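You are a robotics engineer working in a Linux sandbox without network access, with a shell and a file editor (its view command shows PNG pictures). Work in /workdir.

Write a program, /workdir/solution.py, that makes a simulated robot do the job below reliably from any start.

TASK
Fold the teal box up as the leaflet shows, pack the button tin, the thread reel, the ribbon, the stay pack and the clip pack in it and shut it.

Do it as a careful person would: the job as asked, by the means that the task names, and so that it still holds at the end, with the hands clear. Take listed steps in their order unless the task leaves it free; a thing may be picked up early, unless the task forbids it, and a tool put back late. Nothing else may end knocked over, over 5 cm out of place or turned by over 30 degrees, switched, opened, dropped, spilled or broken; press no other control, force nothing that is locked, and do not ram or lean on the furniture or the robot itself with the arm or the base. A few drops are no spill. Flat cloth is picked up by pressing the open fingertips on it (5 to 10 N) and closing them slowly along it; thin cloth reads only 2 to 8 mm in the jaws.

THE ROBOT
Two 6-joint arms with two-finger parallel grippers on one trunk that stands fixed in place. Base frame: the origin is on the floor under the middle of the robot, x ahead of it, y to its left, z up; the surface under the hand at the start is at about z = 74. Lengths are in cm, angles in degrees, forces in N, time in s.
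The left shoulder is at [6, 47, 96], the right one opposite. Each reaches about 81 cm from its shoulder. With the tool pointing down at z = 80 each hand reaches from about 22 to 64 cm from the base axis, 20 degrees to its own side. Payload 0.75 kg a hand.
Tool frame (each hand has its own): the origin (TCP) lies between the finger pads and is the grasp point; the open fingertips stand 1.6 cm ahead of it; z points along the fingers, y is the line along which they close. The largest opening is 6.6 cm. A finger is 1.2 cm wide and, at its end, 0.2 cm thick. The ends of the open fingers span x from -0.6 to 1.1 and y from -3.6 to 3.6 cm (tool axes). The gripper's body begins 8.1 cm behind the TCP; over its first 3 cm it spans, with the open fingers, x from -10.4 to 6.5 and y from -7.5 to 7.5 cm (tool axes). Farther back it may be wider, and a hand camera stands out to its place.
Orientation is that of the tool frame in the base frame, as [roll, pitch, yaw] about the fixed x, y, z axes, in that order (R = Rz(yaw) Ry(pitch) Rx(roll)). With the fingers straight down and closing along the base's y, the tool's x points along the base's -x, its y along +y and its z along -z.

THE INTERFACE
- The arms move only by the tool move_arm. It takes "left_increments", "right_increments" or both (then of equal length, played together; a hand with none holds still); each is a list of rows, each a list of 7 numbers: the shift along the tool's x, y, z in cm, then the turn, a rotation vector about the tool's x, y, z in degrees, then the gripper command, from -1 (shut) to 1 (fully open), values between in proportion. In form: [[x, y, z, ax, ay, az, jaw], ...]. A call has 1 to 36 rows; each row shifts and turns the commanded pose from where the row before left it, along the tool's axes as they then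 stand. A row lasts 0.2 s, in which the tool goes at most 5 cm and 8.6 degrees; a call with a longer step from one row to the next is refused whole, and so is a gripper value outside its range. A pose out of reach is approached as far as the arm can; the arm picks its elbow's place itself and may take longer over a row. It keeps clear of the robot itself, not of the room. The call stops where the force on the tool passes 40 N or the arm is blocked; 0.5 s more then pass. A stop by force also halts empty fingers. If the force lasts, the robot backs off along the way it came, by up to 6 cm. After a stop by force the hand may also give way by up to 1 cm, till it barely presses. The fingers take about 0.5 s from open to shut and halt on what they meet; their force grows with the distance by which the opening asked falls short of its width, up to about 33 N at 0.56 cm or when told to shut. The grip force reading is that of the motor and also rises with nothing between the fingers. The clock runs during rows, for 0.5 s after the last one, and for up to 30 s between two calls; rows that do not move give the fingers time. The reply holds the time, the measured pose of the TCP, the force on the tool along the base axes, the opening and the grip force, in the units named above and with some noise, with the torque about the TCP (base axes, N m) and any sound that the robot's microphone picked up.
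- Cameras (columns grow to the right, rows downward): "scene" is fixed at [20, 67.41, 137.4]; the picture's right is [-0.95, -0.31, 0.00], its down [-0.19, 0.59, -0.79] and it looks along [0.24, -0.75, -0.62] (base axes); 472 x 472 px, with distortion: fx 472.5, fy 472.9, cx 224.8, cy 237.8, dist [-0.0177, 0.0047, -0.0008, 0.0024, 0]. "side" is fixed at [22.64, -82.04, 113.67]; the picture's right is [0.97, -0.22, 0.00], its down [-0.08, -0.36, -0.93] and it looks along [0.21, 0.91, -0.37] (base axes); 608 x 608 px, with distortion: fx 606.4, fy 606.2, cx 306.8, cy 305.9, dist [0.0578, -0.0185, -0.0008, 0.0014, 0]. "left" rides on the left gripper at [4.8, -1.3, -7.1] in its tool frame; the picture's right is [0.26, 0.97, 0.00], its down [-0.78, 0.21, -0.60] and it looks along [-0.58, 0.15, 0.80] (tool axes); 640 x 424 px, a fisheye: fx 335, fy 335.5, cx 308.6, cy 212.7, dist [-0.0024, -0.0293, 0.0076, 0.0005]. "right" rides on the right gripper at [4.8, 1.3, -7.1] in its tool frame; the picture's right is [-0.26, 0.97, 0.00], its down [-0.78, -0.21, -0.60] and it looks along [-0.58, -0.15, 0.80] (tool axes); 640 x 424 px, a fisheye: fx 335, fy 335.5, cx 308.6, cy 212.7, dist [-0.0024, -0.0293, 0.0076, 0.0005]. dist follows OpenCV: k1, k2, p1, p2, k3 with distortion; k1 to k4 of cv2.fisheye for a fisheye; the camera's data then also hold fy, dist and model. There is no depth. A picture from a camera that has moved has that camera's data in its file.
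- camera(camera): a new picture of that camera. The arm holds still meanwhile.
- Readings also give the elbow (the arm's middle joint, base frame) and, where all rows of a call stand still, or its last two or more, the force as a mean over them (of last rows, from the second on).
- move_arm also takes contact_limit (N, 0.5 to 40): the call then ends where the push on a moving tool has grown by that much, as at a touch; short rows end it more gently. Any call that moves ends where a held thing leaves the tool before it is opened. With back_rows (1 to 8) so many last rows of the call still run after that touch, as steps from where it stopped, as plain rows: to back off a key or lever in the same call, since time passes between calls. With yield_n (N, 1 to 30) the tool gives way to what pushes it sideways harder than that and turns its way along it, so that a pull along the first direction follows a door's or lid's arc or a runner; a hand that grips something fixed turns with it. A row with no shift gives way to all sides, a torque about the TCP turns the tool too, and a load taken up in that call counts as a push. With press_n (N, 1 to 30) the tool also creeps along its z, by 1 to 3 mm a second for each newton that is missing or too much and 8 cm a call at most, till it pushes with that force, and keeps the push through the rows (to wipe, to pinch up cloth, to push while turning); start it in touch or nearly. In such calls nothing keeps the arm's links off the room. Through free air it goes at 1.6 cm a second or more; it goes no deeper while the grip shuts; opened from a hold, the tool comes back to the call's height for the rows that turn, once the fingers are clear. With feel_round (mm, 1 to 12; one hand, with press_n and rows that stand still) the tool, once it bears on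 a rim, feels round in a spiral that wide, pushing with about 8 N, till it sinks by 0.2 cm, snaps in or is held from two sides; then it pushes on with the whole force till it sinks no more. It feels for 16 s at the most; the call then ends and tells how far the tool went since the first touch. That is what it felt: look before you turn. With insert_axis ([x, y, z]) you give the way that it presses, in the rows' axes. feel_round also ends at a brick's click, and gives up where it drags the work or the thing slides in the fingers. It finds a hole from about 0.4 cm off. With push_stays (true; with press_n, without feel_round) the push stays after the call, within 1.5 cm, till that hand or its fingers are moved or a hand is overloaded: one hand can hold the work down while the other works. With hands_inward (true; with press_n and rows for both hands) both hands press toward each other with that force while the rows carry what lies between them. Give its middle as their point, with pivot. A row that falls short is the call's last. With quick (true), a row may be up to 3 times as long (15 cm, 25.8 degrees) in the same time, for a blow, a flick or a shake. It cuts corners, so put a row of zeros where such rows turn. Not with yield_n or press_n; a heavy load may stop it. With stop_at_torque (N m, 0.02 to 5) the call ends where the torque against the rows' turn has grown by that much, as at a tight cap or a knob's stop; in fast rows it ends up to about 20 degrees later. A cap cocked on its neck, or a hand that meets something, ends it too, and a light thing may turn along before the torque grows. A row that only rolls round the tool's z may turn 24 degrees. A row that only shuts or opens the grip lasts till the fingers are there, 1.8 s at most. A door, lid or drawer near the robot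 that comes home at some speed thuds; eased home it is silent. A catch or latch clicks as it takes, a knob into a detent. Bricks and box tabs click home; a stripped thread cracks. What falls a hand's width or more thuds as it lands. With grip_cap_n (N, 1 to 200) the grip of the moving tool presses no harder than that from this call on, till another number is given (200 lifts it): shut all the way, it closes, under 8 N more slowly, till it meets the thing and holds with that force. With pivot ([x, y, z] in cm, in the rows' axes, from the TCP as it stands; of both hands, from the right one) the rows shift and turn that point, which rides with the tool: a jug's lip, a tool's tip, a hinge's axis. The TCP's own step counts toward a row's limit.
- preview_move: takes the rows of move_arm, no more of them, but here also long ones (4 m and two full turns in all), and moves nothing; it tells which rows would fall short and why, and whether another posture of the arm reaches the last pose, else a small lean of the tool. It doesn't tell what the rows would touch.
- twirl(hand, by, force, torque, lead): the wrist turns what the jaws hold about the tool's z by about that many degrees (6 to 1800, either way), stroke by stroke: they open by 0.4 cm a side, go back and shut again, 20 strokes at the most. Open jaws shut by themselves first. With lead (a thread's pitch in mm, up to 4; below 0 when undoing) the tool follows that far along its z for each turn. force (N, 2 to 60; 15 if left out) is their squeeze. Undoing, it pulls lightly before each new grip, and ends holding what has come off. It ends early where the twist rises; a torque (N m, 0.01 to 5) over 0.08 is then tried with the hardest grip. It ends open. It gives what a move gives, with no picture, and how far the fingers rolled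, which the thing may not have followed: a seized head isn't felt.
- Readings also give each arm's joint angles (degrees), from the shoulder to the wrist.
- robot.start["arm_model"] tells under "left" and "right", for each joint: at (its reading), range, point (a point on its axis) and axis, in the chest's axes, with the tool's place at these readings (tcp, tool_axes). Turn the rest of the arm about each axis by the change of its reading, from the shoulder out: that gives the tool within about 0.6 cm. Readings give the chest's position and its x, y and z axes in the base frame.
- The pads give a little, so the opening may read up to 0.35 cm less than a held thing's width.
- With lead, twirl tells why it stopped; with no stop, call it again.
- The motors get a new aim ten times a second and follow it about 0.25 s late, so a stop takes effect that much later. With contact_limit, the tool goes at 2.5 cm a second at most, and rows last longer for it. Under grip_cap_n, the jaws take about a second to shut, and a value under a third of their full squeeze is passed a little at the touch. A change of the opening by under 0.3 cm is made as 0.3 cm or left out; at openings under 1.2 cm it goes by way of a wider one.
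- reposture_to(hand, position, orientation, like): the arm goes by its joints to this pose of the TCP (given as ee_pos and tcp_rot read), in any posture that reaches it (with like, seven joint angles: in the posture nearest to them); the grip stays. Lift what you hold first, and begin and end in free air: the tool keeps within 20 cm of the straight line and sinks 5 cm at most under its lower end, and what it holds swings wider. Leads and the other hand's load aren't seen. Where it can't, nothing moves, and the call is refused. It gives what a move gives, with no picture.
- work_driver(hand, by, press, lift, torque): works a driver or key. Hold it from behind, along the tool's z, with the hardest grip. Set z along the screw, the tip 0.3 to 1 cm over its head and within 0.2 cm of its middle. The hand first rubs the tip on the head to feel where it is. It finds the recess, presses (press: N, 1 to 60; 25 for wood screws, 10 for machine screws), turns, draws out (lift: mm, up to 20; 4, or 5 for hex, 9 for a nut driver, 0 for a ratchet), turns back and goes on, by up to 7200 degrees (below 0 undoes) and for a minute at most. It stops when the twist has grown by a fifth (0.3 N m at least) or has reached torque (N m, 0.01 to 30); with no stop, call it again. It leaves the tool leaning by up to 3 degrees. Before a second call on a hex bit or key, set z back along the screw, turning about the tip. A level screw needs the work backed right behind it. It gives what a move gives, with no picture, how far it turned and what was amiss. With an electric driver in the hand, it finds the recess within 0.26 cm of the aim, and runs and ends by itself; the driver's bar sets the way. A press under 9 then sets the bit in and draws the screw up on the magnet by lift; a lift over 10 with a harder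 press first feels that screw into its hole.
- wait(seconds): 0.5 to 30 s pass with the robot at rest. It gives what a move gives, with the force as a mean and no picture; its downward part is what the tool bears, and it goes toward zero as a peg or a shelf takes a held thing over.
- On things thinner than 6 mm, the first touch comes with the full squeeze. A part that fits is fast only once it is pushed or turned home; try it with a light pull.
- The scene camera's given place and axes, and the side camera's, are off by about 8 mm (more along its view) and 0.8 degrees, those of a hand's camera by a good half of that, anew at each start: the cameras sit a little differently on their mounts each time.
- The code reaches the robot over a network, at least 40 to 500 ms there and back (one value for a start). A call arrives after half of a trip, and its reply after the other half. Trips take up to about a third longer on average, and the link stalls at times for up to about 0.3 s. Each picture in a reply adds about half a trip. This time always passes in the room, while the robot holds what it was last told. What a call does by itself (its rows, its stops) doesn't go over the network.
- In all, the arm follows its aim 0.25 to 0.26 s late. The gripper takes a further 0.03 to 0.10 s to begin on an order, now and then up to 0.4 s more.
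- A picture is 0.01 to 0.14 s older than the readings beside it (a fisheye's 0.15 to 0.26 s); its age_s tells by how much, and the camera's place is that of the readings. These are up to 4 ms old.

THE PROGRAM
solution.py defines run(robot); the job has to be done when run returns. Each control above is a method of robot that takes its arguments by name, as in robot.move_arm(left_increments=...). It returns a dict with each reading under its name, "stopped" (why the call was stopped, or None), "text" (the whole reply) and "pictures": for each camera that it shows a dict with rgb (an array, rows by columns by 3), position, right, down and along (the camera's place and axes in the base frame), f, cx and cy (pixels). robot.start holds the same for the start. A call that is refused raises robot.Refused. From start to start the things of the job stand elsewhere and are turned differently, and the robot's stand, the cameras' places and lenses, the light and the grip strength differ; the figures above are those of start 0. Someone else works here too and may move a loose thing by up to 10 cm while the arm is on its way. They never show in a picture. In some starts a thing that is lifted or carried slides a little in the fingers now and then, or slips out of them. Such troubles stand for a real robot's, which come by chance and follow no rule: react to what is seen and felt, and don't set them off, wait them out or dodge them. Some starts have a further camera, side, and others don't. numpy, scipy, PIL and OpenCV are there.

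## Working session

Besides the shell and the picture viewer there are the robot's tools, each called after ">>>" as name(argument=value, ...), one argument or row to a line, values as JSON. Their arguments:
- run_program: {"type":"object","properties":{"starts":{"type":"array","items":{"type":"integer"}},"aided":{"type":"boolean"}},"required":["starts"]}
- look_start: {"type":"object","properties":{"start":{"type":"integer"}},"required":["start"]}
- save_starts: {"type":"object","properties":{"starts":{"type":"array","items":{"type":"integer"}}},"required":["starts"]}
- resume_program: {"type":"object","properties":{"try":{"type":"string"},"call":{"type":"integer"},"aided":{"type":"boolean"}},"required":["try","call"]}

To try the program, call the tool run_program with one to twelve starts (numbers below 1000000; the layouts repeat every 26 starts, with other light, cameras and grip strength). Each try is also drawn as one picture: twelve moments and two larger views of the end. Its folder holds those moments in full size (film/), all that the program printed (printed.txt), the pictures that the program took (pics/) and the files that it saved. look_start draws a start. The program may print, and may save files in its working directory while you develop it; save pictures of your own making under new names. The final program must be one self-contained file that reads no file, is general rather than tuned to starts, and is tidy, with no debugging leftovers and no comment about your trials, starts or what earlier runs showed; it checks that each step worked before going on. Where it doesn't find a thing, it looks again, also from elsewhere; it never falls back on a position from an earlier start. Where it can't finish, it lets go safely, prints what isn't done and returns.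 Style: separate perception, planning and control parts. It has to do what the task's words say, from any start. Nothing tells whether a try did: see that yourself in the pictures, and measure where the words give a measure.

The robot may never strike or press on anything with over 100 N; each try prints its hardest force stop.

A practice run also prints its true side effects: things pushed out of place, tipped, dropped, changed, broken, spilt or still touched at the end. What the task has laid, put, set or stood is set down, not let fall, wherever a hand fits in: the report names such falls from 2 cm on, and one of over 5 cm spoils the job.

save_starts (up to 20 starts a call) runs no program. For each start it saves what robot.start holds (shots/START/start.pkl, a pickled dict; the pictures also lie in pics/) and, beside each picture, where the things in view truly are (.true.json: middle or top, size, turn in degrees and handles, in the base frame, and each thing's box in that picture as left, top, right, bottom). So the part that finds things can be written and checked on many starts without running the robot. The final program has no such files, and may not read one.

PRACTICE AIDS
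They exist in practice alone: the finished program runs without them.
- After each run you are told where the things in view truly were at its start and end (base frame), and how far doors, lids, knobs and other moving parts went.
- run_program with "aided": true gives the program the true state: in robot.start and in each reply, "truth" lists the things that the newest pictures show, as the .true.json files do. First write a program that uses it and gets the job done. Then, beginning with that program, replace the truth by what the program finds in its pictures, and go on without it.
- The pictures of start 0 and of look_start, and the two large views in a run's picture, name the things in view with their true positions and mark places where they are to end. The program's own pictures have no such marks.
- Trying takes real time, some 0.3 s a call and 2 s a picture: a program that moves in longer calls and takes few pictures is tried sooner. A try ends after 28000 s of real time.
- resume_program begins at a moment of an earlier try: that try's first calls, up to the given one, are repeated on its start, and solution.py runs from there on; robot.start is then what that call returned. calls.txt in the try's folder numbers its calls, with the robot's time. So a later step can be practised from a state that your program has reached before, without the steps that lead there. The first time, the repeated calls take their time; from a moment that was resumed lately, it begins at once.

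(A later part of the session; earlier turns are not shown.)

```bash
cd /workdir && cat src/p6_job.py
```

```text
# ---------------------------------------------------------------- the job

def any_angle(names, low, high):
    return [dict.fromkeys(names, angle) for angle in np.arange(low, high + 1, 4.0)]


def any_front(most_wall, most_bend):
    return [{"front wall": wall, "wall top": min(0.4 * bend, 85), "inner wall": 0.6 * bend}
            for wall, bend in grid(np.arange(0, most_wall + 1, 4.0), np.arange(0, most_bend + 1, 9.0))]


def any_lid(walls, lids):
    return [{"back wall": wall, "lid": lid}
            for wall, lid in grid(np.arange(walls[0], walls[1] + 1, 6.0), np.arange(lids[0], lids[1] + 1, 2.5))]


def astray(box, place):
    """How far the box is from the place, in multiples of what doesn't matter."""
    gap = inv(place) @ box.T
    return max(np.linalg.norm(gap[:2, 3]) / 1.5, abs(bearing(gap[:2, 0])) / 4)


class Job:
    """The steps of the job; each looks first, does what is still missing and looks again."""

    def __init__(self, robot):
        self.rig = Rig(robot)
        self.left, self.right = self.rig.arms
        self.rest = {self.left: pose(tool(-50, 25), (28, 30, 96)), self.right: pose(tool(50, 25), (30, -20, 96))}
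        self.box = None
        self.doubts = []        # sets of angles that the creases of the present step may have
        self.place = None       # where the present step needs the box
        self.holder = None
        self.trims = {}         # where each trim was seen last

    def steps(self):
        return ([("find the flat box", None, self.survey)]
                + [(f"fold up the {side} side", SIDE_PLACE, self.fold_panel, side + " side") for side in SIDES]
                + [(f"fold in the {ear} ear", place, self.fold_ear, ear + " ear")
                   for ear, place in (("right back", SIDE_PLACE), ("left back", SIDE_PLACE),
                                      ("left front", EAR_PLACE), ("right front", FRONT_PLACE))]
                + [("raise the front wall", FRONT_PLACE, self.raise_front),
                   ("roll in the inner wall and lock it", None, self.roll_front)]
                + [(f"fold in the lid's {name}", LID_PLACE, self.fold_panel, name)
                   for name in ("flap", "right wing", "left wing")]
                + [("raise the back wall", LID_PLACE, self.raise_back)]
                + [(f"pack the {name}", LID_PLACE, self.pack, name) for name in TRIMS]
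                + [("check the contents", None, self.check_contents), ("shut the lid", None, self.shut)])

    def attempt(self, place, step, *arguments):
        self.doubts = []
        for attempt in range(5):
            try:
                if attempt:
                    self.overview()
                self.place = None
                if place is not None and astray(self.box, place) > 1.6:
                    (self.drag if self.box.angles["inner wall"] > 80 else self.slide)(place)
                self.place = place
                return step(*arguments)
            except Setback as why:
                print(f"Setback: {why}")
        raise Unfinished("five attempts came to nothing")

    # Seeing the box

    def survey(self):
        """Find the flat box, and from it how each arm's readings are off."""
        box = Box(planar(44, 2, TABLE, 0))
        search_widely(self.rig.fixed_views() + [arm.view() for arm in self.rig.arms], box, 18, 48)
        sightings = []
        for arm in self.rig.arms:
            s = HANDS[arm.hand]
            for azimuth, tilt, roll, x, y, z in ((50, 25, 0, -9, 5, 16), (25, 30, -60, -10, 2, 13),
                                                 (85, 35, 60, -2, 7, 12)):
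                arm.fly(pose(tool(-s * azimuth, tilt, -s * roll), box.T[:3, 3] + (x, s * y, z)), OPEN)
                sightings.append((arm, arm.joints() - arm.offsets, arm.view()))
            arm.fly(self.rest[arm])
        box, offsets, counts = calibrate(sightings, box)
        if min(counts) < 40:
            raise Setback("the pictures of the flat box don't agree")
        self.box = box
        for arm in self.rig.arms:
            arm.goal, arm.offsets = arm.goal + offsets[arm.hand] - arm.offsets, offsets[arm.hand]

    def recognise(self, views, box):
        """Take over the first estimate of the box that fits one of the views well."""
        for reach in (2, 5):
            for view in views:
                seen, found, missed = track(view, box, self.doubts, reach)
                if found > max(35, 2.3 * missed):
                    self.box = seen
                    return True
        return False

    def look(self, *arms):
        if not any(self.recognise([arm.view()], self.box) for arm in arms):
            raise Setback("the box doesn't look as expected")
        if self.place is not None and astray(self.box, self.place) > 3:
            raise Setback("the box has left its place")

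    def look_from(self, arm, lookout):
        """Look from the pose that the lookout gives for the box, and again if the box was elsewhere."""
        for _ in range(3):
            T = lookout(self.box)
            arm.fly(T, OPEN)
            self.look(arm)
            if np.linalg.norm(lookout(self.box)[:3, 3] - T[:3, 3]) < 3:
                return
        raise Setback("the box keeps moving")

    def withdraw(self):
        """Let go of the box, put back what is in the hand and stand back."""
        self.holder = None
        self.rig.back_off()
        if self.right.load:
            self.right.sync()
            self.set_down(self.right.load)
        self.rig.fly(self.rest, OPEN)

    def overview(self):
        """Stand back and search the table for the box."""
        self.withdraw()
        if self.box:
            views, box = [arm.view() for arm in self.rig.arms], Box(self.box.T, self.box.angles)
            if not self.recognise(views, box):
                search_widely(views + self.rig.fixed_views(), box, 13.5, 38.4)
                if not self.recognise(views, box):
                    raise Setback("the box isn't to be seen")

    # Moving and holding the box

    def drag(self, place):
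        """Take the box to the place by its locked front wall."""
        arm, goal = self.right, Front(Box(place)).astride(3, -10)
        self.stand_by(self.left)
        self.let_go()
        front = self.see_front()
        arm.come(front.astride(8, -10), front.astride(3, -10), opening=3.5)
        arm.play([Step(arm.aim(), 0)] * 6, grip_cap_n=14)
        arm.play(line([arm.aim(), goal], 0.6, 1.5) + [Step(goal)] * 2 + [Step(goal, 3)] * 3 + line([goal, raised(goal, 6)]))
        self.box = Box(place, self.box.angles)

    def slide(self, place):
        """Slide the box to the place under the fingertips of both hands."""
        self.let_go()
        holds = {self.left: ((0, 20, 2 * CARD), tool(-75, 25)), self.right: ((0, -10, 2 * CARD), tool(60, 30))}

        def above(z):
            return {arm: tip_at(R, apply(self.box.T, point) + z * UP, 2) for arm, (point, R) in holds.items()}

        for slides in range(4):
            self.rig.fly(above(12), OPEN)
            self.look(*holds)
            if astray(self.box, place) < 1 + 0.3 * slides:
                return
            self.rig.play({arm: line([arm.aim(), above(9)[arm], T], 1.5, opening=0) for arm, T in above(0.8).items()})
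            for arm in holds:
                arm.learn()
            self.rig.play({arm: [Step(above(0.4)[arm])] + sliding(self.box, place, *holds[arm]) for arm in holds})
            self.box = Box(place, self.box.angles)
            self.rig.play({arm: arm.lifting(7) for arm in holds})
        raise Setback("the box doesn't follow the hands")

    def hold(self, arm, point, azimuth, tilt, force):
        """Keep the box from sliding by pressing on a point of it."""
        if self.holder is not arm:
            self.let_go()
            T = pressing(self.box, point, azimuth, tilt)
            arm.fly(raised(T, 7), 0)
            arm.press(T, force)
            self.holder = arm

    def let_go(self):
        if self.holder:
            self.holder.play(self.holder.lifting(8))
            self.holder = None

    def stand_by(self, arm):
        if self.holder is arm:
            self.let_go()
        if np.linalg.norm(arm.aim() - self.rest[arm]) > 1:
            arm.fly(self.rest[arm])

    # Folding

    def fold_panel(self, name):
        """Bend an edge panel stroke by stroke till it keeps the wanted angle."""
        arm, other = (self.right, self.left) if name == "inner wall" else (self.left, self.right)
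        fold, ears = FOLDS[name], carried(name)[1:]
        top, best, fruitless = fold.top, -np.inf, 0
        self.doubts = [any_angle([name], 0, 104)] + [any_angle(ears, -32, 0)] * bool(ears)
        self.stand_by(other)
        for _ in range(12):
            self.look_from(arm, lambda box: Section(box, *fold[:3]).grip(9, 11, 0))
            angle = self.box.angles[name]
            if angle >= fold.rest:
                return
            best, fruitless = max(angle, best), (fruitless + 1) * (angle < best + 2)
            standing = angle > 0.43 * fold.top
            pinch = Pinch(self.box, fold, angle, 4.5 if standing else 3.2)
            arm.come(pinch.above(7), pinch.above(0.9), step=1.5)
            if standing:
                over, back = pinch.bending(top)
                arm.play(pinch.pinning() + over, grip_cap_n=200)
                self.rig.call("wait", seconds=2.5)
                arm.play(back)
                top = min(top + 5, fold.top + 15)
            else:
                arm.play(pinch.pinning())
                arm.play(pinch.closing(), grip_cap_n=pinch.squeeze() * (1, 1.2, 0.8)[fruitless % 3])
                arm.play(pinch.rising(min(top, 146 if angle > 8 else 55), arm.width()))
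        raise Setback(f"the {name} doesn't stay up")

    def fold_ear(self, name):
        """Twist an ear well past square, so that it keeps a right angle."""
        self.doubts = [any_angle([name], -32, 104)]
        if "back" in name:
            arm = self.left
            self.hold(self.right, (0, -15, 2 * CARD), 55, 40, 14)
        else:
            arm = self.right
            self.hold(self.left, (0, 17, 2 * CARD), -50, 30, 14)
        for top in (157, 163, 168, None):
            self.look_from(arm, lambda box: Twist(box, name, arm.kin, 160).lookout())
            if self.box.angles[name] >= 79:
                return
            if top:
                twist = Twist(self.box, name, arm.kin, top)
                arm.fly(twist.above(8), 4)
                arm.come(twist.above(2.5))
                arm.play(twist.closing(), grip_cap_n=200)
                arm.play(twist.bending())
                self.box.angles[name] = 84
        raise Setback(f"the {name} doesn't stay in")

    def see_front(self):
        self.look_from(self.right, lambda box: Front(box).grip(-3, 15, -10))
        return Front(self.box)

    def raise_front(self):
        for _ in range(4):
            if self.box.angles["front wall"] < 10 and Front(self.box).bend < 9:
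                self.fold_panel("inner wall")
            self.doubts = [any_front(72, 72)]
            self.stand_by(self.left)
            front = self.see_front()
            if front.wall >= 25:
                return
            self.right.fly(front.before_raising(6))
            self.hold(self.left, (0, 0.5, 2 * CARD), -90, 42, 20)
            self.right.come(front.before_raising(0.8))
            self.right.play(front.raising())
            self.box.angles["front wall"], self.place = 45, None
        raise Setback("the front wall doesn't stay up")

    def roll_front(self):
        arm = self.right
        if self.box.angles["front wall"] < 25:
            self.raise_front()
        self.hold(self.left, (0, 15, 2 * CARD), -70, 30, 20)
        front = self.see_front()
        self.doubts, steps = [any_front(92, 180)], front.rolling()
        arm.fly(shifted(steps[0].T, front.vector(-2, 5)))
        arm.come(steps[0].T)
        arm.play(steps + front.sinking(), grip_cap_n=200)
        height = apply(inv(self.box.T) @ arm.pose(), (0, 0, TIP))[2]
        if height > 3:
            raise Setback("the inner wall doesn't go over")
        arm.play(front.clamping(height))
        if not 0.5 < arm.width() < 1.4:
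            raise Setback("the inner wall doesn't lie against the front wall")
        arm.play(front.seating())
        top = self.box.T @ tip_at(tool(90, 10), (0, -7.15, 4.9))
        arm.fly(raised(top, 3), 0)
        arm.press(top, 12)
        for force in (17, 22):
            if self.rig.clicks < 2:
                arm.play([Step(top, force=-force * UP)] * 2)
        arm.play(arm.lifting(6))
        if not self.rig.clicks:
            raise Setback("the tabs didn't click")
        self.doubts = []
        self.box.angles.update({"front wall": 89.5, "wall top": 83, "inner wall": 96.5})
        for side in SIDES:
            self.box.angles.update({side + " side": 88.5, side + " front ear": 89.5})
        self.see_front()

    def raise_back(self):
        arm = self.left
        self.stand_by(arm)
        self.see_front()
        self.hold(self.right, (0, -1.5, 2 * CARD), 90, 25, 18)
        self.doubts = [any_lid((0, 72), (0, 35))]
        for _ in range(4):
            self.look_from(arm, lambda box: Back(box).lookout())
            back = Back(self.box)
            if back.wall >= 15 and back.wall + back.lid >= 23:
                return self.let_go()
            self.box.angles.update({"back wall": 27, "lid": 3})
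            arm.fly(back.on_flap(0, 7), 3.5)
            arm.come(back.on_flap(0))
            arm.play([Step(arm.aim(), 0)] * 3, grip_cap_n=200)
            arm.play(back.lifting())
        raise Setback("the back wall doesn't stay up")

    # Packing

    def spot(self, point, azimuth, distance):
        """The trims that show round a point of the table; glare and what the fingers hide change with the azimuth."""
        middle = (*point, TABLE + 0.4)
        for tilt in range(2, 30, 6):
            T = pose(tool(azimuth, tilt), middle) @ pose(None, (3, 0, -distance))
            if self.right.kin.ease([T]) > 10:
                self.right.fly(T, OPEN)
                found = find_trims(self.right.view(), middle, 0.9 * distance)
                self.trims.update(found)
                return found
        return {}

    def seek(self, name):
        """The pose of a trim, looked for where it was seen last, then all over the table."""
        near = [(self.trims[name][:2, 3], azimuth, 15) for azimuth in (75, 15, 120) if name in self.trims]
        for lookout in near + [((x, y), azimuth, 21) for x, y, azimuth in SWEEP]:
            if name in self.spot(*lookout):
                return self.trims[name]
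        raise Setback(f"the {name} isn't to be seen")

    def rim_of(self, name):
        return apply(self.trims[name], TRIMS[name].rim()[0])

    def is_packed(self, name):
        self.seek(name)
        return self.box.holds(self.rim_of(name))

    def pick_up(self, name):
        arm, trim, T = self.right, TRIMS[name], self.seek(name)
        obstacles = np.concatenate([self.box.brim()] + [self.rim_of(other) for other in self.trims if other != name])
        grasp = best_grasp(trim, T, self.box, arm.kin, obstacles)
        arm.fly(grasp.pose(8), grasp.opening())
        arm.come(grasp.pose(5))
        arm.come(grasp.pose(), step=0.8)
        arm.play([Step(grasp.pose(), 0)] * 8, grip_cap_n=7)
        if not arm.grips(trim):
            raise Setback(f"the {name} isn't between the fingers")
        arm.load = grasp
        arm.move(grasp.aloft(), step=1)

    def set_down(self, grasp):
        arm = self.right
        arm.come(grasp.aloft())
        arm.move(raised(grasp.pose(), 1), step=1)
        arm.move(grasp.pose(), step=0.3)
        arm.load = None
        arm.play(grasp.releasing(arm.width()))

    def pack(self, name):
        """Take a trim from wherever it is to its slot; the other hand's camera watches that the box stays put."""
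        self.stand_by(self.left)
        self.look_from(self.right, lambda box: box.T @ tip_at(tool(90, 8), (0, -4.5, 15)))
        self.pick_up(name)
        box, load = self.box, self.right.load
        self.right.come(load.before(box), step=2)
        self.look(self.left)
        if astray(self.box, box.T) > 1.2:
            raise Setback("the box has been moved")
        self.box, slot = box, load.in_slot(box)
        self.set_down(slot)
        self.trims[name] = pose(None, slot.foot)
        if not self.is_packed(name):
            raise Setback(f"the {name} doesn't lie in the box")

    def check_contents(self):
        seen = self.spot(self.box.T[:2, 3], 90, 17)
        for name in TRIMS:
            if not (self.box.holds(self.rim_of(name)) if name in seen else self.is_packed(name)):
                self.pack(name)

    # Shutting

    def is_shut(self):
        self.doubts = [any_lid((12, 90), (0, 95))]
        self.overview()
        return self.box.angles["back wall"] > 80 and self.box.angles["back wall"] + self.box.angles["lid"] > 172

    def lower_lid(self):
        """The left hand pushes the back wall square and the lid over, and stays there; the right holds the box."""
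        left, right = self.left, self.right
        self.see_front()
        self.hold(right, (0, -7.35, 4.78), 95, 55, 16)
        self.look_from(left, lambda box: Back(box).lookout())
        back = Back(self.box)
        start, *steps = back.standing_up()
        left.fly(raised(start.T, 12), start.opening)
        left.come(start.T, step=2)
        self.box.angles.update({"back wall": 50, "lid": 39})
        left.play(steps)
        left.push_to(back.straddle(38, 0.3, 2.8))
        left.bias[0] = 0
        left.play([Step(left.aim())] * 2)
        T = right.pose()
        right.play([Step(T)] + [Step(raised(T, 0.6))] * 3 + line([raised(T, 0.6), shifted(T, back.vector(-7, 2))]))
        self.holder = None

    def tuck_flap(self):
        left, right = self.left, self.right
        self.box.angles.update({"back wall": 90, "lid": 62})
        self.doubts, doubts = [any_lid((90, 90), (45, 75))], self.doubts
        try:
            self.see_front()
        finally:
            self.doubts = doubts
        back = Back(self.box)
        start, *steps = back.tucking()
        right.come(raised(start.T, 6), raised(start.T, 3))
        right.move(start.T, step=0.4, opening=start.opening)
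        brace = [Step(left.aim(), force=-step.force, contact=(0, -OPEN / 2, TIP)) for step in steps]
        self.rig.play({right: steps, left: brace}, grip_cap_n=200)
        self.box.angles.update({"back wall": 88, "lid": 92})
        left.bias *= 0
        left.move(shifted(left.pose(), back.vector(3, 4)))
        right.play(right.lifting(6))

    def shut(self):
        if not self.is_shut():
            self.lower_lid()
            self.tuck_flap()
            if not self.is_shut():
                raise Setback("the lid doesn't stay shut")


def run(robot):
    job = Job(robot)
    steps = job.steps()
    for done, (_, *step) in enumerate(steps):
        try:
            job.attempt(*step)
        except Unfinished as why:
            print(f"Not done ({why}):", "; ".join(what for what, *_ in steps[done:]))
            break
    for _ in range(3):
        try:
            return job.withdraw()
        except Setback as why:
            print(f"Setback: {why}")
```

```bash
cd /workdir && cat src/p0_head.py src/p1_model.py
```

```text
"""Folds the teal box, packs the five trims into it and shuts it.

Parts: geometry, models of the arm and the box, perception, planning, control, and the job.
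Lengths are in cm, angles in degrees and forces in N. The box frame has its origin under the
middle of the floor, y toward the lid and z up.
"""
import re
from typing import NamedTuple

import cv2
import numpy as np
from scipy.ndimage import map_coordinates, maximum_filter1d
from scipy.optimize import least_squares
from scipy.spatial.transform import Rotation


class Setback(Exception):
    """A step went wrong in a way that a new attempt may mend."""


class Unfinished(Exception):
    """A step could not be done."""


# ---------------------------------------------------------------- geometry

UP = np.array([0, 0, 1.0])


def unit(v):
    v = np.asarray(v, float)
    return v / (np.linalg.norm(v, axis=-1, keepdims=True) + 1e-12)


def dot(a, b):
    return (a * b).sum(-1)


def sin(a):
    return np.sin(np.radians(a))


def cos(a):
    return np.cos(np.radians(a))


def bearing(v):
    return np.degrees(np.arctan2(v[1], v[0]))


def heading(a):
    return np.array([cos(a), sin(a)])


def rot(vector):
    return cv2.Rodrigues(np.radians(np.asarray(vector, float)))[0]


def rotvec(R):
    return Rotation.from_matrix(R).as_rotvec(degrees=True)


def pose(R=None, p=(0, 0, 0)):
    T = np.eye(4)
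    if R is not None:
        T[:3, :3] = R
    T[:3, 3] = p
    return T


def planar(x, y, z, yaw):
    return pose(rot([0, 0, yaw]), (x, y, z))


def shifted(T, by):
    return pose(None, by) @ T


def raised(T, by):
    return shifted(T, by * UP)


def inv(T):
    return pose(T[:3, :3].T, -T[:3, :3].T @ T[:3, 3])


def apply(T, points):
    return np.asarray(points, float) @ T[:3, :3].T + T[:3, 3]


def about(point, vector):
    """A turn by the rotation vector about the point."""
    R = rot(vector)
    return pose(R, point - R @ point)


def through(keys, spacing):
    """Rows of numbers from the first key through the others, no farther apart than the spacing."""
    return [row for a, b in zip(keys, keys[1:])
            for row in np.linspace(a, b, int(np.max(np.abs(np.subtract(b, a)) / spacing) - 1e-3) + 2)[1:]]


def grid(*axes):
    return np.stack(np.meshgrid(*axes, indexing="ij"), -1).reshape(-1, len(axes))


# ---------------------------------------------------------------- models

TABLE = 74.0
CARD = 0.15     # half of the card's thickness
OPEN = 6.6      # widest opening of the jaws
TIP = 1.6       # the fingertips' lead over the TCP
TIP_EDGE = (-0.13, 0.36, 0.85)      # along the tool's x: one corner of a fingertip, its middle, the other
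HANDS = {"left": 1, "right": -1}
SIDES = {"left": -1, "right": 1}


class Kinematics:
    """The six-joint chain of one arm, with angles as the readings give them."""
    UPPER, FORE, HAND = 30.594, 30.0, 19.98
    LOW = np.array([-175, -104, 2, -171, -105, -171.0])
    HIGH = np.array([175, 70, 178, 171, 124, 171.0])
    TOOL = np.array([[0, 0, 1.0], [0, 1, 0], [-1, 0, 0]])

    def __init__(self, hand):
        self.sign = HANDS[hand]
        self.shoulder = np.array([6.0, 47.0 * self.sign, 96.0])

    def chain(self, q):
        """The tool's pose, the joints' axes and a point on each."""
        s = self.sign
        upper = rot([0, 0, -s * q[0]]) @ rot([0, q[1], 0])
        elbow = self.shoulder + upper @ [6.0, 0, 30.0]
        fore = upper @ rot([0, q[2] - 90, 0])
        wrist = elbow + fore[:, 0] * self.FORE
        hand = fore @ rot([-s * q[3], 0, 0]) @ rot([0, q[4], 0])
        T = pose(hand @ rot([-s * q[5], 0, 0]) @ self.TOOL, wrist + hand[:, 0] * self.HAND)
        axes = np.array([[0, 0, -s], upper[:, 1], upper[:, 1], -s * fore[:, 0], hand[:, 1], -s * hand[:, 0]])
        return T, axes, np.array([self.shoulder, self.shoulder, elbow, wrist, wrist, wrist])

    def forward(self, q):
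        return self.chain(q)[0]

    def span(self, T):
        """From the shoulder to the wrist."""
        return T[:3, 3] - T[:3, 2] * self.HAND - self.shoulder

    def inverse(self, T):
        """Joint angles with the elbow up and the wrist bent forward."""
        s, w = self.sign, self.span(T)
        d = np.linalg.norm(w)
        if d > self.UPPER + self.FORE - 0.05:
            raise Setback("a place is out of reach")
        rise = np.degrees(np.arcsin(w[2] / d))
        at_shoulder = np.degrees(np.arccos((self.UPPER ** 2 + d * d - self.FORE ** 2) / (2 * self.UPPER * d)))
        at_wrist = np.degrees(np.arccos((self.FORE ** 2 + d * d - self.UPPER ** 2) / (2 * self.FORE * d)))
        q1 = 78.69 - rise - at_shoulder
        q2 = 90 - q1 - rise + at_wrist
        fore = rot([0, 0, bearing(w)]) @ rot([0, q1 + q2 - 90, 0])
        e = Rotation.from_matrix(fore.T @ T[:3, :3] @ self.TOOL.T).as_euler("XYX", degrees=True)
        return np.array([-s * bearing(w), q1, q2, -s * e[0], e[1], -s * e[2]])

    def ease(self, poses):
        """How far a run of poses stays from the joints' limits, a straight wrist and full stretch."""
        stretch = max(np.linalg.norm(self.span(T)) for T in poses)
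        if stretch > 60:
            return -stretch
        q = np.array([self.inverse(T) for T in poses])
        if len(q) > 1 and np.abs(np.diff(q, axis=0)).max() > 150:
            return -50.0
        return min((q - self.LOW).min(), (self.HIGH - q).min(), 2 * (q[:, 4].min() - 14), 5 * (60 - stretch))


def blank_panels():
    """Each panel of the flat blank: its parent, a point on its crease, the way outward, its outline."""
    def whole(half):
        return half + [(-x, y) for x, y in reversed(half)]

    inner = [(3.3, -17.05), (3.9, -17.36), (6.8, -17.36), (7.4, -17.05), (9.11, -17.05), (9.38, -12.83)]
    panels = {
        "floor": (None, (0, 0), (0, 0), whole([(9.65, -7.66), (9.65, 7.66)])),
        "front wall": ("floor", (0, -7.66), (0, -1), whole([(9.85, -12.17), (9.85, -7.66)])),
        "wall top": ("front wall", (0, -12.17), (0, -1), whole([(9.6, -12.83), (9.6, -12.17)])),
        "inner wall": ("wall top", (0, -12.83), (0, -1), whole(inner)),
        "back wall": ("floor", (0, 7.66), (0, 1), whole([(9.65, 7.66), (9.65, 12.15)])),
        "lid": ("back wall", (0, 12.15), (0, 1), whole([(9.2, 12.15), (9.2, 26.5)])),
        "flap": ("lid", (0, 26.5), (0, 1), whole([(8.65, 26.5), (7.5, 29.97)]))}
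    for side, k in SIDES.items():
        def mirrored(outline):
            return [(k * x, y) for x, y in outline][::k]

        panels[side + " side"] = ("floor", (9.65 * k, 0), (k, 0), mirrored(
            [(9.65, -7.32), (14.16, -7.32), (14.16, 7.32), (9.65, 7.32)]))
        panels[side + " front ear"] = (side + " side", (12 * k, -7.32), (0, -1), mirrored(
            [(10, -13.05), (13, -13.05), (13.97, -11.05), (13.97, -7.32), (10, -7.32)]))
        panels[side + " back ear"] = (side + " side", (12 * k, 7.32), (0, 1), mirrored(
            [(10, 7.32), (13.96, 7.32), (13.96, 10.45), (12.96, 12.45), (10, 12.45)]))
        panels[side + " wing"] = ("lid", (9.2 * k, 20), (k, 0), mirrored(
            [(9.2, 12.9), (9.8, 12.95), (10.7, 13.42), (11.75, 14.67), (12.85, 16.7), (12.85, 24.23), (9.2, 25.63)]))
    return panels


PANELS = blank_panels()
NAMES = list(PANELS)
SLOTS = [[(x, -7.12), (x, -6.68), (x + 3.5, -6.68), (x + 3.5, -7.12)] for x in (-7.1, 3.6)]


def carried(name):
    """The panel and all that hang on it."""
    return [name] + [n for child in NAMES if PANELS[child][0] == name for n in carried(child)]


def crease_of(name):
    """A point on the panel's crease and the axis about which it folds, in the flat blank."""
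    _, point, out, _ = PANELS[name]
    return np.array([*point, CARD]), np.array([out[1], -out[0], 0.0])


class Box:
    """The box's place and the angle of each crease."""

    def __init__(self, T, angles=None):
        self.T = T.copy()
        self.angles = dict(angles or dict.fromkeys(NAMES[1:], 0.0))

    def frames(self):
        """For each panel, the map from the flat blank to the base frame."""
        frames = {"floor": self.T}
        for name in NAMES[1:]:
            point, axis = crease_of(name)
            frames[name] = frames[PANELS[name][0]] @ about(point, axis * self.angles[name])
        return np.array(list(frames.values()))

    def holds(self, points):
        return (np.abs(apply(inv(self.T), points)) < (8.9, 6.6, 4.2)).all()

    def brim(self):
        """Points round the top of the walls."""
        corners = [(9.65 * x, 7.3 * y, 4.8) for x, y in ((1, 1), (-1, 1), (-1, -1), (1, -1), (1, 1))]
        return apply(self.T, through(corners, 0.8))


class Trim(NamedTuple):
    """A thing to pack; the jaws close across its width."""
    length: float
    width: float
    height: float
    round: bool
    tint: tuple     # ranges of its top's brightness, redness and yellowness, as logarithms against the table's
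    slot: tuple     # its place in the box, and the hand's azimuth there

    def rim(self):
        """Points round the top, and the way outward at each."""
        if self.round:
            out = heading(np.arange(0, 360, 15)).T
            points = out * self.width / 2
        else:
            out = np.repeat([(1.0, 0), (0, 1), (-1, 0), (0, -1)], 6, axis=0)
            along = out[:, ::-1] * np.tile(np.linspace(-0.75, 0.75, 6), 4)[:, None]
            points = (out + along) * [self.length / 2, self.width / 2]
        return np.c_[points, np.full(24, self.height)], np.c_[out, np.zeros(24)]


WHITE = ((0.2, 2), (-0.15, 0.15), (-0.2, 0.22))
TRIMS = {"button tin": Trim(4.3, 4.3, 2.2, True, ((-0.6, 2), *WHITE[1:]), (-3.6, 3.5, 75)),
         "thread reel": Trim(3.05, 3.05, 3, True, WHITE, (4.8, -1.9, 90)),
         "ribbon": Trim(4.03, 4.03, 1.8, True, ((-1, 0.2), (0.5, 2), (-0.3, 0.35)), (3.4, 3.5, 70)),
         "stay pack": Trim(5.5, 2.8, 2, False, ((-0.3, 0.8), (0, 0.35), (0.72, 3)), (0, -1.9, 90)),
         "clip pack": Trim(5, 3.4, 2.2, False, WHITE, (-4.9, -1.9, 90))}
```

```bash
cd /workdir && cat src/p4_plan.py
```

```text
# ---------------------------------------------------------------- planning

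class Step(NamedTuple):
    """One row of a move: the true tool pose, the opening, and the force to exert at a point of the tool."""
    T: np.ndarray
    opening: float = None
    force: tuple = (0, 0, 0)
    contact: tuple = (TIP_EDGE[1], 0, TIP)


class Fold(NamedTuple):
    """Where an edge panel is pinched, the angle that it has to keep, and how far it is bent for that."""
    point: tuple
    inward: tuple
    turn: int
    length: float
    rest: float
    top: float


FOLDS = {"left side": Fold((-9.65, 4), (1, 0), 1, 4.51, 84, 155),
         "right side": Fold((9.65, 5), (-1, 0), -1, 4.51, 84, 155),
         "inner wall": Fold((0, -12.5), (0, 1), 1, 4.55, 10, 48),
         "flap": Fold((0, 26.5), (0, -1), -1, 3.47, 48, 108),
         "left wing": Fold((-9.2, 20), (1, 0), 1, 3.65, 87, 158),
         "right wing": Fold((9.2, 20), (-1, 0), -1, 3.65, 87, 158)}

# Places for the box at which the hands reach its sides, its nearest ear, its front and its lid.
SIDE_PLACE, EAR_PLACE, FRONT_PLACE, LID_PLACE = (
    planar(x, y, TABLE, yaw) for x, y, yaw in ((42, 17, 0), (42, 3.5, 6), (36.8, 2.4, -20), (39.5, 2.5, 0)))

# Points of the table to look down on in search of a trim, each with the hand's azimuth.
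SWEEP = ((45, -32, 75), (44, -22, 50), (37, -31, 0), (54, -30, 15), (45, -42, 40), (41, -10, 75), (40, 2, 90),
         (45, -32, 125), (31, -14, 30), (54, -10, 30), (45, -30, -30))


def tool(azimuth, tilt, roll=0):
    """A tool tilted from straight down toward the azimuth; with no roll its camera is underneath."""
    return rot([0, 0, azimuth]) @ rot([0, 180 - tilt, 0]) @ rot([0, 0, roll])


def tip_at(R, point, edge=1, y=0):
    """The tool pose that has a point of a fingertip's edge at the given point."""
    return pose(R, np.asarray(point, float) - R @ [TIP_EDGE[edge], y, TIP])


def line(poses, step=1.5, turn=6.0, **fields):
    """Steps along straight lines from the first pose through the others."""
    steps = []
    for A, B in zip(poses, poses[1:]):
        shift, vector = B[:3, 3] - A[:3, 3], rotvec(A[:3, :3].T @ B[:3, :3])
        count = int(max(np.linalg.norm(shift) / step, np.linalg.norm(vector) / turn) - 1e-3) + 1
        steps += [Step(pose(A[:3, :3] @ rot(vector * k), A[:3, 3] + shift * k), **fields)
                  for k in np.arange(1, count + 1) / count]
    return steps


def swing(kin, A, B, opening=None):
    """Steps from one pose to another by an even turn of the joints, with no dip on the way."""
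    start, end = kin.inverse(A), kin.inverse(B)
    for count in range(1, 200):
        shares = np.arange(count + 1) / count
        poses = [kin.forward(start + (end - start) * k) for k in shares]
        poses = [raised(T, max(0, np.interp(k, (0, 1), (A[2, 3], B[2, 3])) - T[2, 3])) for T, k in zip(poses, shares)]
        if len(line(poses, 3.5, 7.5)) == count:
            break
    return [Step(T, opening) for T in poses[1:]]


def pressing(box, point, azimuth, tilt):
    """The pose at which the shut fingertips rest on a point of the box."""
    return box.T @ tip_at(tool(azimuth, tilt), point, 2)


def sliding(box, place, point, R, force=10):
    """Steps that press on a point of the box and take it along to where it lies at the new place."""
    turn = bearing((place @ inv(box.T))[:2, 0])
    shift = place[:3, 3] - box.T[:3, 3]
    shares = np.linspace(0, 1, int((np.linalg.norm(shift) + 0.35 * abs(turn)) / 0.8) + 3)
    tips = np.array([apply(box.T @ planar(0, 0, 0, turn * k), point) + shift * k for k in shares])
    return [Step(tip_at(R, tip, 2), force=force * (0.4 * move / (np.linalg.norm(move) + 0.02) - UP))
            for tip, move in zip(tips[[0, *range(len(tips))]], np.diff(tips, axis=0, prepend=tips[[0, 0]]))]


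class Section:
    """A crease on the table seen end-on: u runs across it and z up, and the jaws close in that plane."""

    def __init__(self, box, point, inward, turn=1):
        u = np.array([*inward, 0.0])
        self.T, self.turn = box.T @ pose(np.column_stack([u, np.cross(UP, u), UP]), (*point, 0)), turn

    def grip(self, u, z, tilt, width=OPEN, finger=1):
        """The pose with the inner (1) or outer (-1) fingertip at (u, z), pointing outward by the tilt."""
        R = rot([0, tilt, 0]) @ [[0, self.turn, 0], [self.turn, 0, 0], [0, 0, -1]]
        return self.T @ tip_at(R, (u, 0, z), y=finger * self.turn * width / 2)

    def vector(self, u, z):
        return self.T[:3, :3] @ [u, 0, z]


class Pinch(Section):
    """Folds an edge panel with one hand: the inner fingertip pins the card while the outer one lifts the panel."""
    LEAN = -2.5

    def __init__(self, box, fold, angle, farthest=3.2):
        super().__init__(box, fold.point, fold.inward, fold.turn)
        self.length, self.angle = fold.length, angle
        self.pin = min(farthest, OPEN - 0.55 - fold.length * cos(angle))

    def face(self, angle, r):
        """From the pinning fingertip to the panel's outer face, r from the crease."""
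        return np.stack([-r * cos(angle) - CARD * sin(angle) - self.pin, r * sin(angle) - CARD * (1 + cos(angle))], -1)

    def touch(self, tilt, angle):
        """The opening at which the outer finger meets the panel, and how far up that finger its edge lies."""
        points = self.face(angle, np.linspace(0, self.length, 91)) - [0, 0.2 * sin(tilt)]
        up = points @ heading(90 - tilt)
        return (points @ heading(180 - tilt) - 0.092 * up)[up >= min(0, up.max())].max(), up[-1]

    def step(self, tilt, width, angle=90, opening=None, share=1, braced=False):
        """A low panel needs a hard squeeze, and with it a heavy pin that is braced inward."""
        brace = np.interp(angle, (15, 45), (6, 0)) * (braced and self.angle < 25)
        return Step(self.grip(self.pin, 2 * CARD + 0.2 * sin(max(tilt, 0)), tilt, width), opening or width,
                    self.vector(brace, -share * np.interp(angle, (22, 42), (27, 19))),
                    (TIP_EDGE[1], self.turn * width / 2, TIP))

    def squeeze(self):
        return np.interp(self.angle, (3, 25), (18, 9))

    def above(self, z):
        return self.grip(self.pin, z, self.LEAN)

    def pinning(self):
        return [Step(self.above(0.6))] + [self.step(self.LEAN, OPEN, self.angle, share=k) for k in (0, 0.5, 1)]

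    def closing(self):
        width = self.touch(self.LEAN, self.angle)[0]
        widths = np.linspace(OPEN, width - 0.15, 3 + int(OPEN - width))[1:]
        return [self.step(self.LEAN, w, self.angle, width - 1, braced=w < width) for w in widths]

    def course(self, top, most_tilt):
        """Tilt, opening and angle along a stroke: the edge rides on the pad, then slides up it."""
        seat, course = self.touch(self.LEAN, self.angle)[1], [(self.LEAN - 1.2, OPEN, self.angle)]
        for angle in np.linspace(self.angle, top, int((top - self.angle) / 4) + 2)[1:]:
            edge = self.face(angle, self.length)
            tilt = bearing(edge * [-1, 1]) - np.degrees(np.arcsin(np.clip(seat / np.linalg.norm(edge), -1, 1)))
            tilt = max(tilt, course[-1][0] + 1.2)
            if tilt > most_tilt and angle - most_tilt < 58:
                break
            tilt = min(tilt, most_tilt)
            course.append((tilt, self.touch(tilt, angle)[0], angle))
        return course[1:]

    def rising(self, top, width):
        """One stroke toward the angle top, from the opening at which the fingers met the panel."""
        course = self.course(top, 33)
        if not course or course[-1][2] < top:
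            course = self.course(top, 43)
        misfit = np.clip(width - self.touch(self.LEAN, self.angle)[0], -0.6, 0.2) * np.linspace(1, 0, len(course))
        steps = [self.step(t, w + d, a, max(1.3, w + d - 1), braced=True) for (t, w, a), d in zip(course, misfit)]
        return steps + steps[-1:] * (10 if course[-1][2] > 120 else 2) + self.releasing(*course[-1][:2])

    def bending(self, top):
        """The outer fingertip presses the standing panel over to the angle top; gives the ways there and back."""
        course = []
        for angle in np.arange(top, 69, -5)[::-1]:
            tip = self.face(angle, 0.68 * self.length * np.interp(angle, (70, 110), (0.2, 1))) - [0, 0.1]
            course.append((bearing(tip * [-1, 1]), np.linalg.norm(tip)))
        over, back = [*np.linspace((self.LEAN, OPEN), course[0], 6)[1:-1], *course], course[-3:-10:-2]
        return [self.step(*c) for c in over], [self.step(*c) for c in back] + self.releasing(*back[-1])

    def releasing(self, tilt, width):
        steps = [self.step(tilt, w) for w in np.linspace(width + 0.3, OPEN, int((OPEN - width) / 0.7) + 2)]
        steps += [self.step(tilt, OPEN, share=0)]
        return steps + line([steps[-1].T, raised(steps[-1].T, 0.5), raised(steps[-1].T, 6)])


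class Twist:
    """Bends an ear about its upright crease, held by its faces from above."""

    def __init__(self, box, name, kin, top):
        self.box, self.angle = box, box.angles[name]
        self.corner = np.sign(PANELS[name][1])
        self.lean = 3.3 * cos(box.angles[PANELS[name][0]])

        def merit(option):
            ease = kin.ease([self.grip(angle, turn=option[1]) for angle in np.linspace(-15, option[0], 7)])
            return option[0] + 5 * min(ease, 0) + 0.01 * ease

        self.top, self.turn = max(((t, turn) for t in range(top - 15, top + 1, 3) for turn in (1, -1)), key=merit)

    def grip(self, angle, z=2.5, out=0.1, turn=None):
        along = np.array([-sin(angle), cos(angle), 0]) * [*self.corner, 0]
        x = along * (turn or self.turn)
        point = np.array([*self.corner * [9.65 + out, 7.32], z]) + 4.2 * along
        return self.box.T @ tip_at(np.column_stack([x, np.cross(x, UP), -UP]), point)

    def above(self, z):
        return self.grip(self.angle, z, self.lean)

    def lookout(self):
        inward = np.array([cos(self.angle), sin(self.angle), 0]) * [*-self.corner, 0]
        return shifted(self.above(12), self.box.T[:3, :3] @ inward * 3.5)

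    def closing(self):
        return line([self.above(2.5), self.grip(self.angle)], 0.15, opening=0) + [Step(self.grip(self.angle))] * 2

    def bending(self):
        rest = 0.586 * self.top - 7.5
        angles = [*np.arange(self.top, self.angle, -7.5)[::-1], *[self.top] * 10, *np.arange(self.top, rest, -7.5)]
        return ([Step(self.grip(a)) for a in angles] + [Step(self.grip(rest, z), 3) for z in (2.6, 2.7, 2.8)]
                + line([self.grip(rest, 2.8), self.grip(rest, 8)], 2))


class Front(Section):
    """Raises the front wall, rolls the inner wall over it and seats its tabs."""

    def __init__(self, box):
        super().__init__(box, (0, -7.66), (0, 1))
        self.wall, self.bend = box.angles["front wall"], box.angles["wall top"] + box.angles["inner wall"]

    def before_raising(self, z):
        return self.grip(-10.8, z, -34, finger=-1)

    def raising(self):
        """The outer finger slides under the inner wall and swings the front wall up by it."""
        steps = [Step(self.grip(u, 0.33, -34, finger=-1), OPEN) for u in (-10.4, -10, -9.6, -9.2, -8.7)]
        for angle in (*range(5, 101, 5), *[100] * 6, *range(90, 44, -10)):
            r, width = np.interp(angle, (0, 25, 60), (8.7, 7.7, 7.4)), np.interp(angle, (15, 50), (OPEN, 3))
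            steps.append(Step(self.grip(*r * heading(180 - angle) + [0, CARD], -34, width, -1), width))
        return steps + line([steps[-1].T, self.grip(-10, 9, -34, 3, -1)])

    def on_inner(self, wall, bend, width, tilt, push, off=0.2):
        """The inner fingertip on the inner wall, which is bent by so much from the front wall."""
        point = heading(180 - wall - np.array([0, 0.38 * bend, bend, bend - 90])) @ [4.51, 0.66, 3.2, off] + [0, CARD]
        force = push * self.vector(*heading(90 - wall - bend))
        return Step(self.grip(*point, tilt, width), width, force, (0, width / 2, TIP))

    def on_outer(self, wall, r, width, tilt, push=0):
        """The outer fingertip on the front wall, r from its crease."""
        point = heading(np.array([180, 270]) - wall) @ [r, CARD] + [0, CARD]
        return Step(self.grip(*point, tilt, width, -1), width, -push * UP, (0, width / 2, TIP))

    def rolling(self):
        """Steps that stand the front wall up between the jaws and turn the inner wall over its top."""
        wall, bend = self.wall, self.bend
        if bend > 70:
            keys = [(wall - 25, 3.2, OPEN, -25), (90, 3.2, OPEN, -25), (90, 3.2, 4.4, -25), (90, 2.6, 3.7, -15)]
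            return [self.on_outer(*key) for key in through(keys, (5, 0.15, 0.6, 3))]
        keys = [(wall, bend, OPEN, -25, 0, 2.2), (wall, bend, OPEN, -25, 0, 0.2),
                (86, max(28, bend), OPEN, -25, 3.5, 0.2), (90, max(60, bend), 6.2, -25, 7, 0.2),
                (90, 95, 5.1, -20, 8, 0.2), (90, 118, 3.8, -15, 9, 0.2)]
        return [self.on_inner(*key) for key in through(keys, (5, 7, 0.4, 3, 2, 0.7))]

    def sinking(self):
        """The outer finger backs the front wall while the inner one drags down the inner wall's face."""
        keys = [(90, 2.6, 3.7, -15, 9), (90, 2.5, 3.1, 0, 10), (90, 1.95, 2.5, 0, 12), (90, 1.65, 2.2, 0, 12)]
        return [self.on_outer(*key) for key in through(keys, (1, 0.2, 0.2, 3.5, 3))]

    def clamping(self, z):
        """Shutting the jaws swings the inner wall upright; they stay up, so as not to jam its tabs on the floor."""
        widths = (2.2, 1.9, 1.6, 1.3, 1.0, 1.0, 1.0)
        return [Step(self.grip(w - CARD, z + 0.03 * i, -0.7 * i, w), w * (w > 1.5)) for i, w in enumerate(widths)]

    def astride(self, z, tilt=0):
        return self.grip(0.33, z, tilt, 0)

    def seating(self):
        """Rocking the hard grip draws the inner wall down along the front wall, its tabs into the slots."""
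        return ([Step(self.astride(1.6, tilt), opening) for tilt, opening in
                 [(-2, 1.7), (-5, 1.7), *[(-5, 0)] * 3, *[(t, 0) for t in range(-3, 10, 2)], (9, 0), (9, 0),
                  *[(3, 2.2)] * 3]] + line([self.astride(1.6, 3), self.astride(8)]))


class Back(Section):
    """Raises the back wall and the lid, and brings the lid down."""

    def __init__(self, box):
        super().__init__(box, (0, 7.66), (0, 1))
        self.wall, self.lid, self.flap = (box.angles[name] for name in ("back wall", "lid", "flap"))

    def flap_point(self, wall, lid, flap, along):
        return heading(np.cumsum([wall, lid, flap])) @ [4.49, 14.35, along] + [0, CARD]

    def on_flap(self, bent, along=1.2):
        """The grip on the flap when the back wall has been bent by so much more, the lid by a quarter of that."""
        wall, lid = self.wall + bent, self.lid + bent / 4
        return self.grip(*self.flap_point(wall, lid, self.flap, along), max(90 - self.flap - wall - lid, -30), 0)

    def lifting(self):
        """Swing the lid upright by its flap; a light pull keeps it straight, so that the back wall's crease gives."""
        top = 0.8 * (81 - self.wall - self.lid)
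        rest = 0.586 * (self.wall + top) - 10 - self.wall
        bends = [*np.arange(top, 0, -3.5)[::-1], *[top] * 8]
        return ([Step(self.on_flap(b), force=self.vector(*4 * heading(self.wall + 1.2 * b))) for b in bends]
                + [Step(self.on_flap(b)) for b in np.arange(top, rest, -5)]
                + [Step(self.on_flap(rest, along), 4) for along in (1.3, 1.45, 1.6)]
                + line([self.on_flap(rest, 1.6), self.on_flap(rest, 8)]))

    def straddle(self, tilt, back=0.0, z=2.6):
        """One finger behind the back wall, the other on the lid."""
        return self.grip(CARD + back, z, tilt)

    def lookout(self):
        u, z = self.flap_point(self.wall, self.lid, self.flap, 0)
        return self.grip(u + 6, z + 11, 25)

    def standing_up(self):
        """The upper fingertip goes in under the lid's end and lifts it, till the lower one meets the back wall."""
        u, z = np.clip(self.flap_point(self.wall, self.lid, self.flap, 0) - [0, 1.5], (6, 4), (20, 8.7))
        width = min((z - 1.5) / sin(68), OPEN)
        keys = [(u + 5, z, width), (u - 2, z, width), (u - 4, 8.7, OPEN), (-0.3, 8.7, OPEN)]
        steps = [Step(self.grip(u, z, 68, w, -1), w) for u, z, w in keys[:1] + through(keys, (1.2, 1, 0.6))]
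        return steps + line([steps[-1].T, self.straddle(68)], 0.7)

    def tuck(self, lid, ahead, below, push=0):
        """One fingertip on the lid, the other ahead of the flap's crease and below the lid's plane."""
        crease, along, out = self.flap_point(90, lid, 0, 0), heading(90 + lid), heading(lid)
        rear, front = crease - 2.4 * along + CARD * out, crease + ahead * along - below * out
        width = np.linalg.norm(rear - front)
        return Step(self.grip(*rear, -bearing(rear - front), width), width, self.vector(push, 0), (0, -width / 2, TIP))

    def tucking(self):
        """The front fingertip bends the flap in, leads it behind the front wall and makes way as the lid sinks."""
        keys = [(70, 3.4, 2.2, 0), (70, 1.3, 2.3, 0), (71, 0, 2.3, 2.5), (72, -1, 2.3, 3.5), (72, -1, 2.3, 3.5),
                (78, -0.9, 2.3, 3.5), (81, -0.3, 1.5, 3), (83, 0.9, 0.9, 0), (83, 3.5, 0.9, 0), (90.5, 3.5, 0.9, 0)]
        return [self.tuck(*key) for key in keys[:1] + through(keys, (0.9, 0.22, 0.18, 1))]


class Grasp(NamedTuple):
    """Holds a trim, standing on the point foot, by its sides."""
    trim: Trim
    foot: np.ndarray
    azimuth: float
    tilt: float

    def pose(self, back=0):
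        return tip_at(tool(self.azimuth, self.tilt), self.foot + 0.48 * self.trim.height * UP) @ pose(None, -back * UP)

    def aloft(self):
        """The pose at which the trim clears the box's walls."""
        return raised(self.pose(), TABLE + 6.2 - self.foot[2])

    def opening(self):
        return min(self.trim.width + 2, OPEN)

    def in_slot(self, box):
        x, y, azimuth = self.trim.slot
        return self._replace(foot=apply(box.T, (x, y, CARD)), azimuth=azimuth + bearing(box.T[:2, 0]))

    def before(self, box):
        """The pose in front of the box from which the trim goes straight to its slot."""
        return shifted(self.in_slot(box).aloft(), -(12 + self.trim.slot[1]) * box.T[:3, 1])

    def releasing(self, width):
        return [Step(self.pose(), width + 0.9)] * 4 + line([self.pose(), self.pose(7)], 1)


def clearance(T, opening, points):
    """How far the points stay from the fingers and the gripper's body."""
    x, y, z = apply(inv(T), points).T
    back = TIP - z
    fingers = np.max([TIP_EDGE[0] - 0.345 * back - x, x - TIP_EDGE[2] - 0.207 * back,
                      np.abs(y) - opening / 2 - 0.21 - 0.47 * back, -back], axis=0)
    return np.minimum(fingers, np.max([-10.4 - x, x - 6.5, np.abs(y) - 7.5, 8 - back], axis=0)).min()


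def best_grasp(trim, T, box, kin, obstacles):
    """The grasp at which the arm is at ease, here and in the box, and the hand has room."""
    def merit(grasp):
        slot = grasp.in_slot(box).pose()
        way = line([grasp.pose(8), grasp.pose(), grasp.aloft(), grasp.before(box), slot], 9, 25)
        room = clearance(grasp.pose(), grasp.opening(), obstacles), clearance(slot, trim.width + 0.9, box.brim())
        return (min(kin.ease([step.T for step in way]), 12) + np.minimum(room, 1) @ [12, 5]
                + 0.02 * (grasp.tilt - abs(grasp.azimuth - 70)))

    azimuths = np.arange(-50, 131, 15) if trim.round else bearing(T[:2, 0]) + np.array([-180, 0, 180])
    return max((Grasp(trim, T[:3, 3], azimuth, tilt) for azimuth in azimuths for tilt in (4, 12, 20, 28)), key=merit)
```

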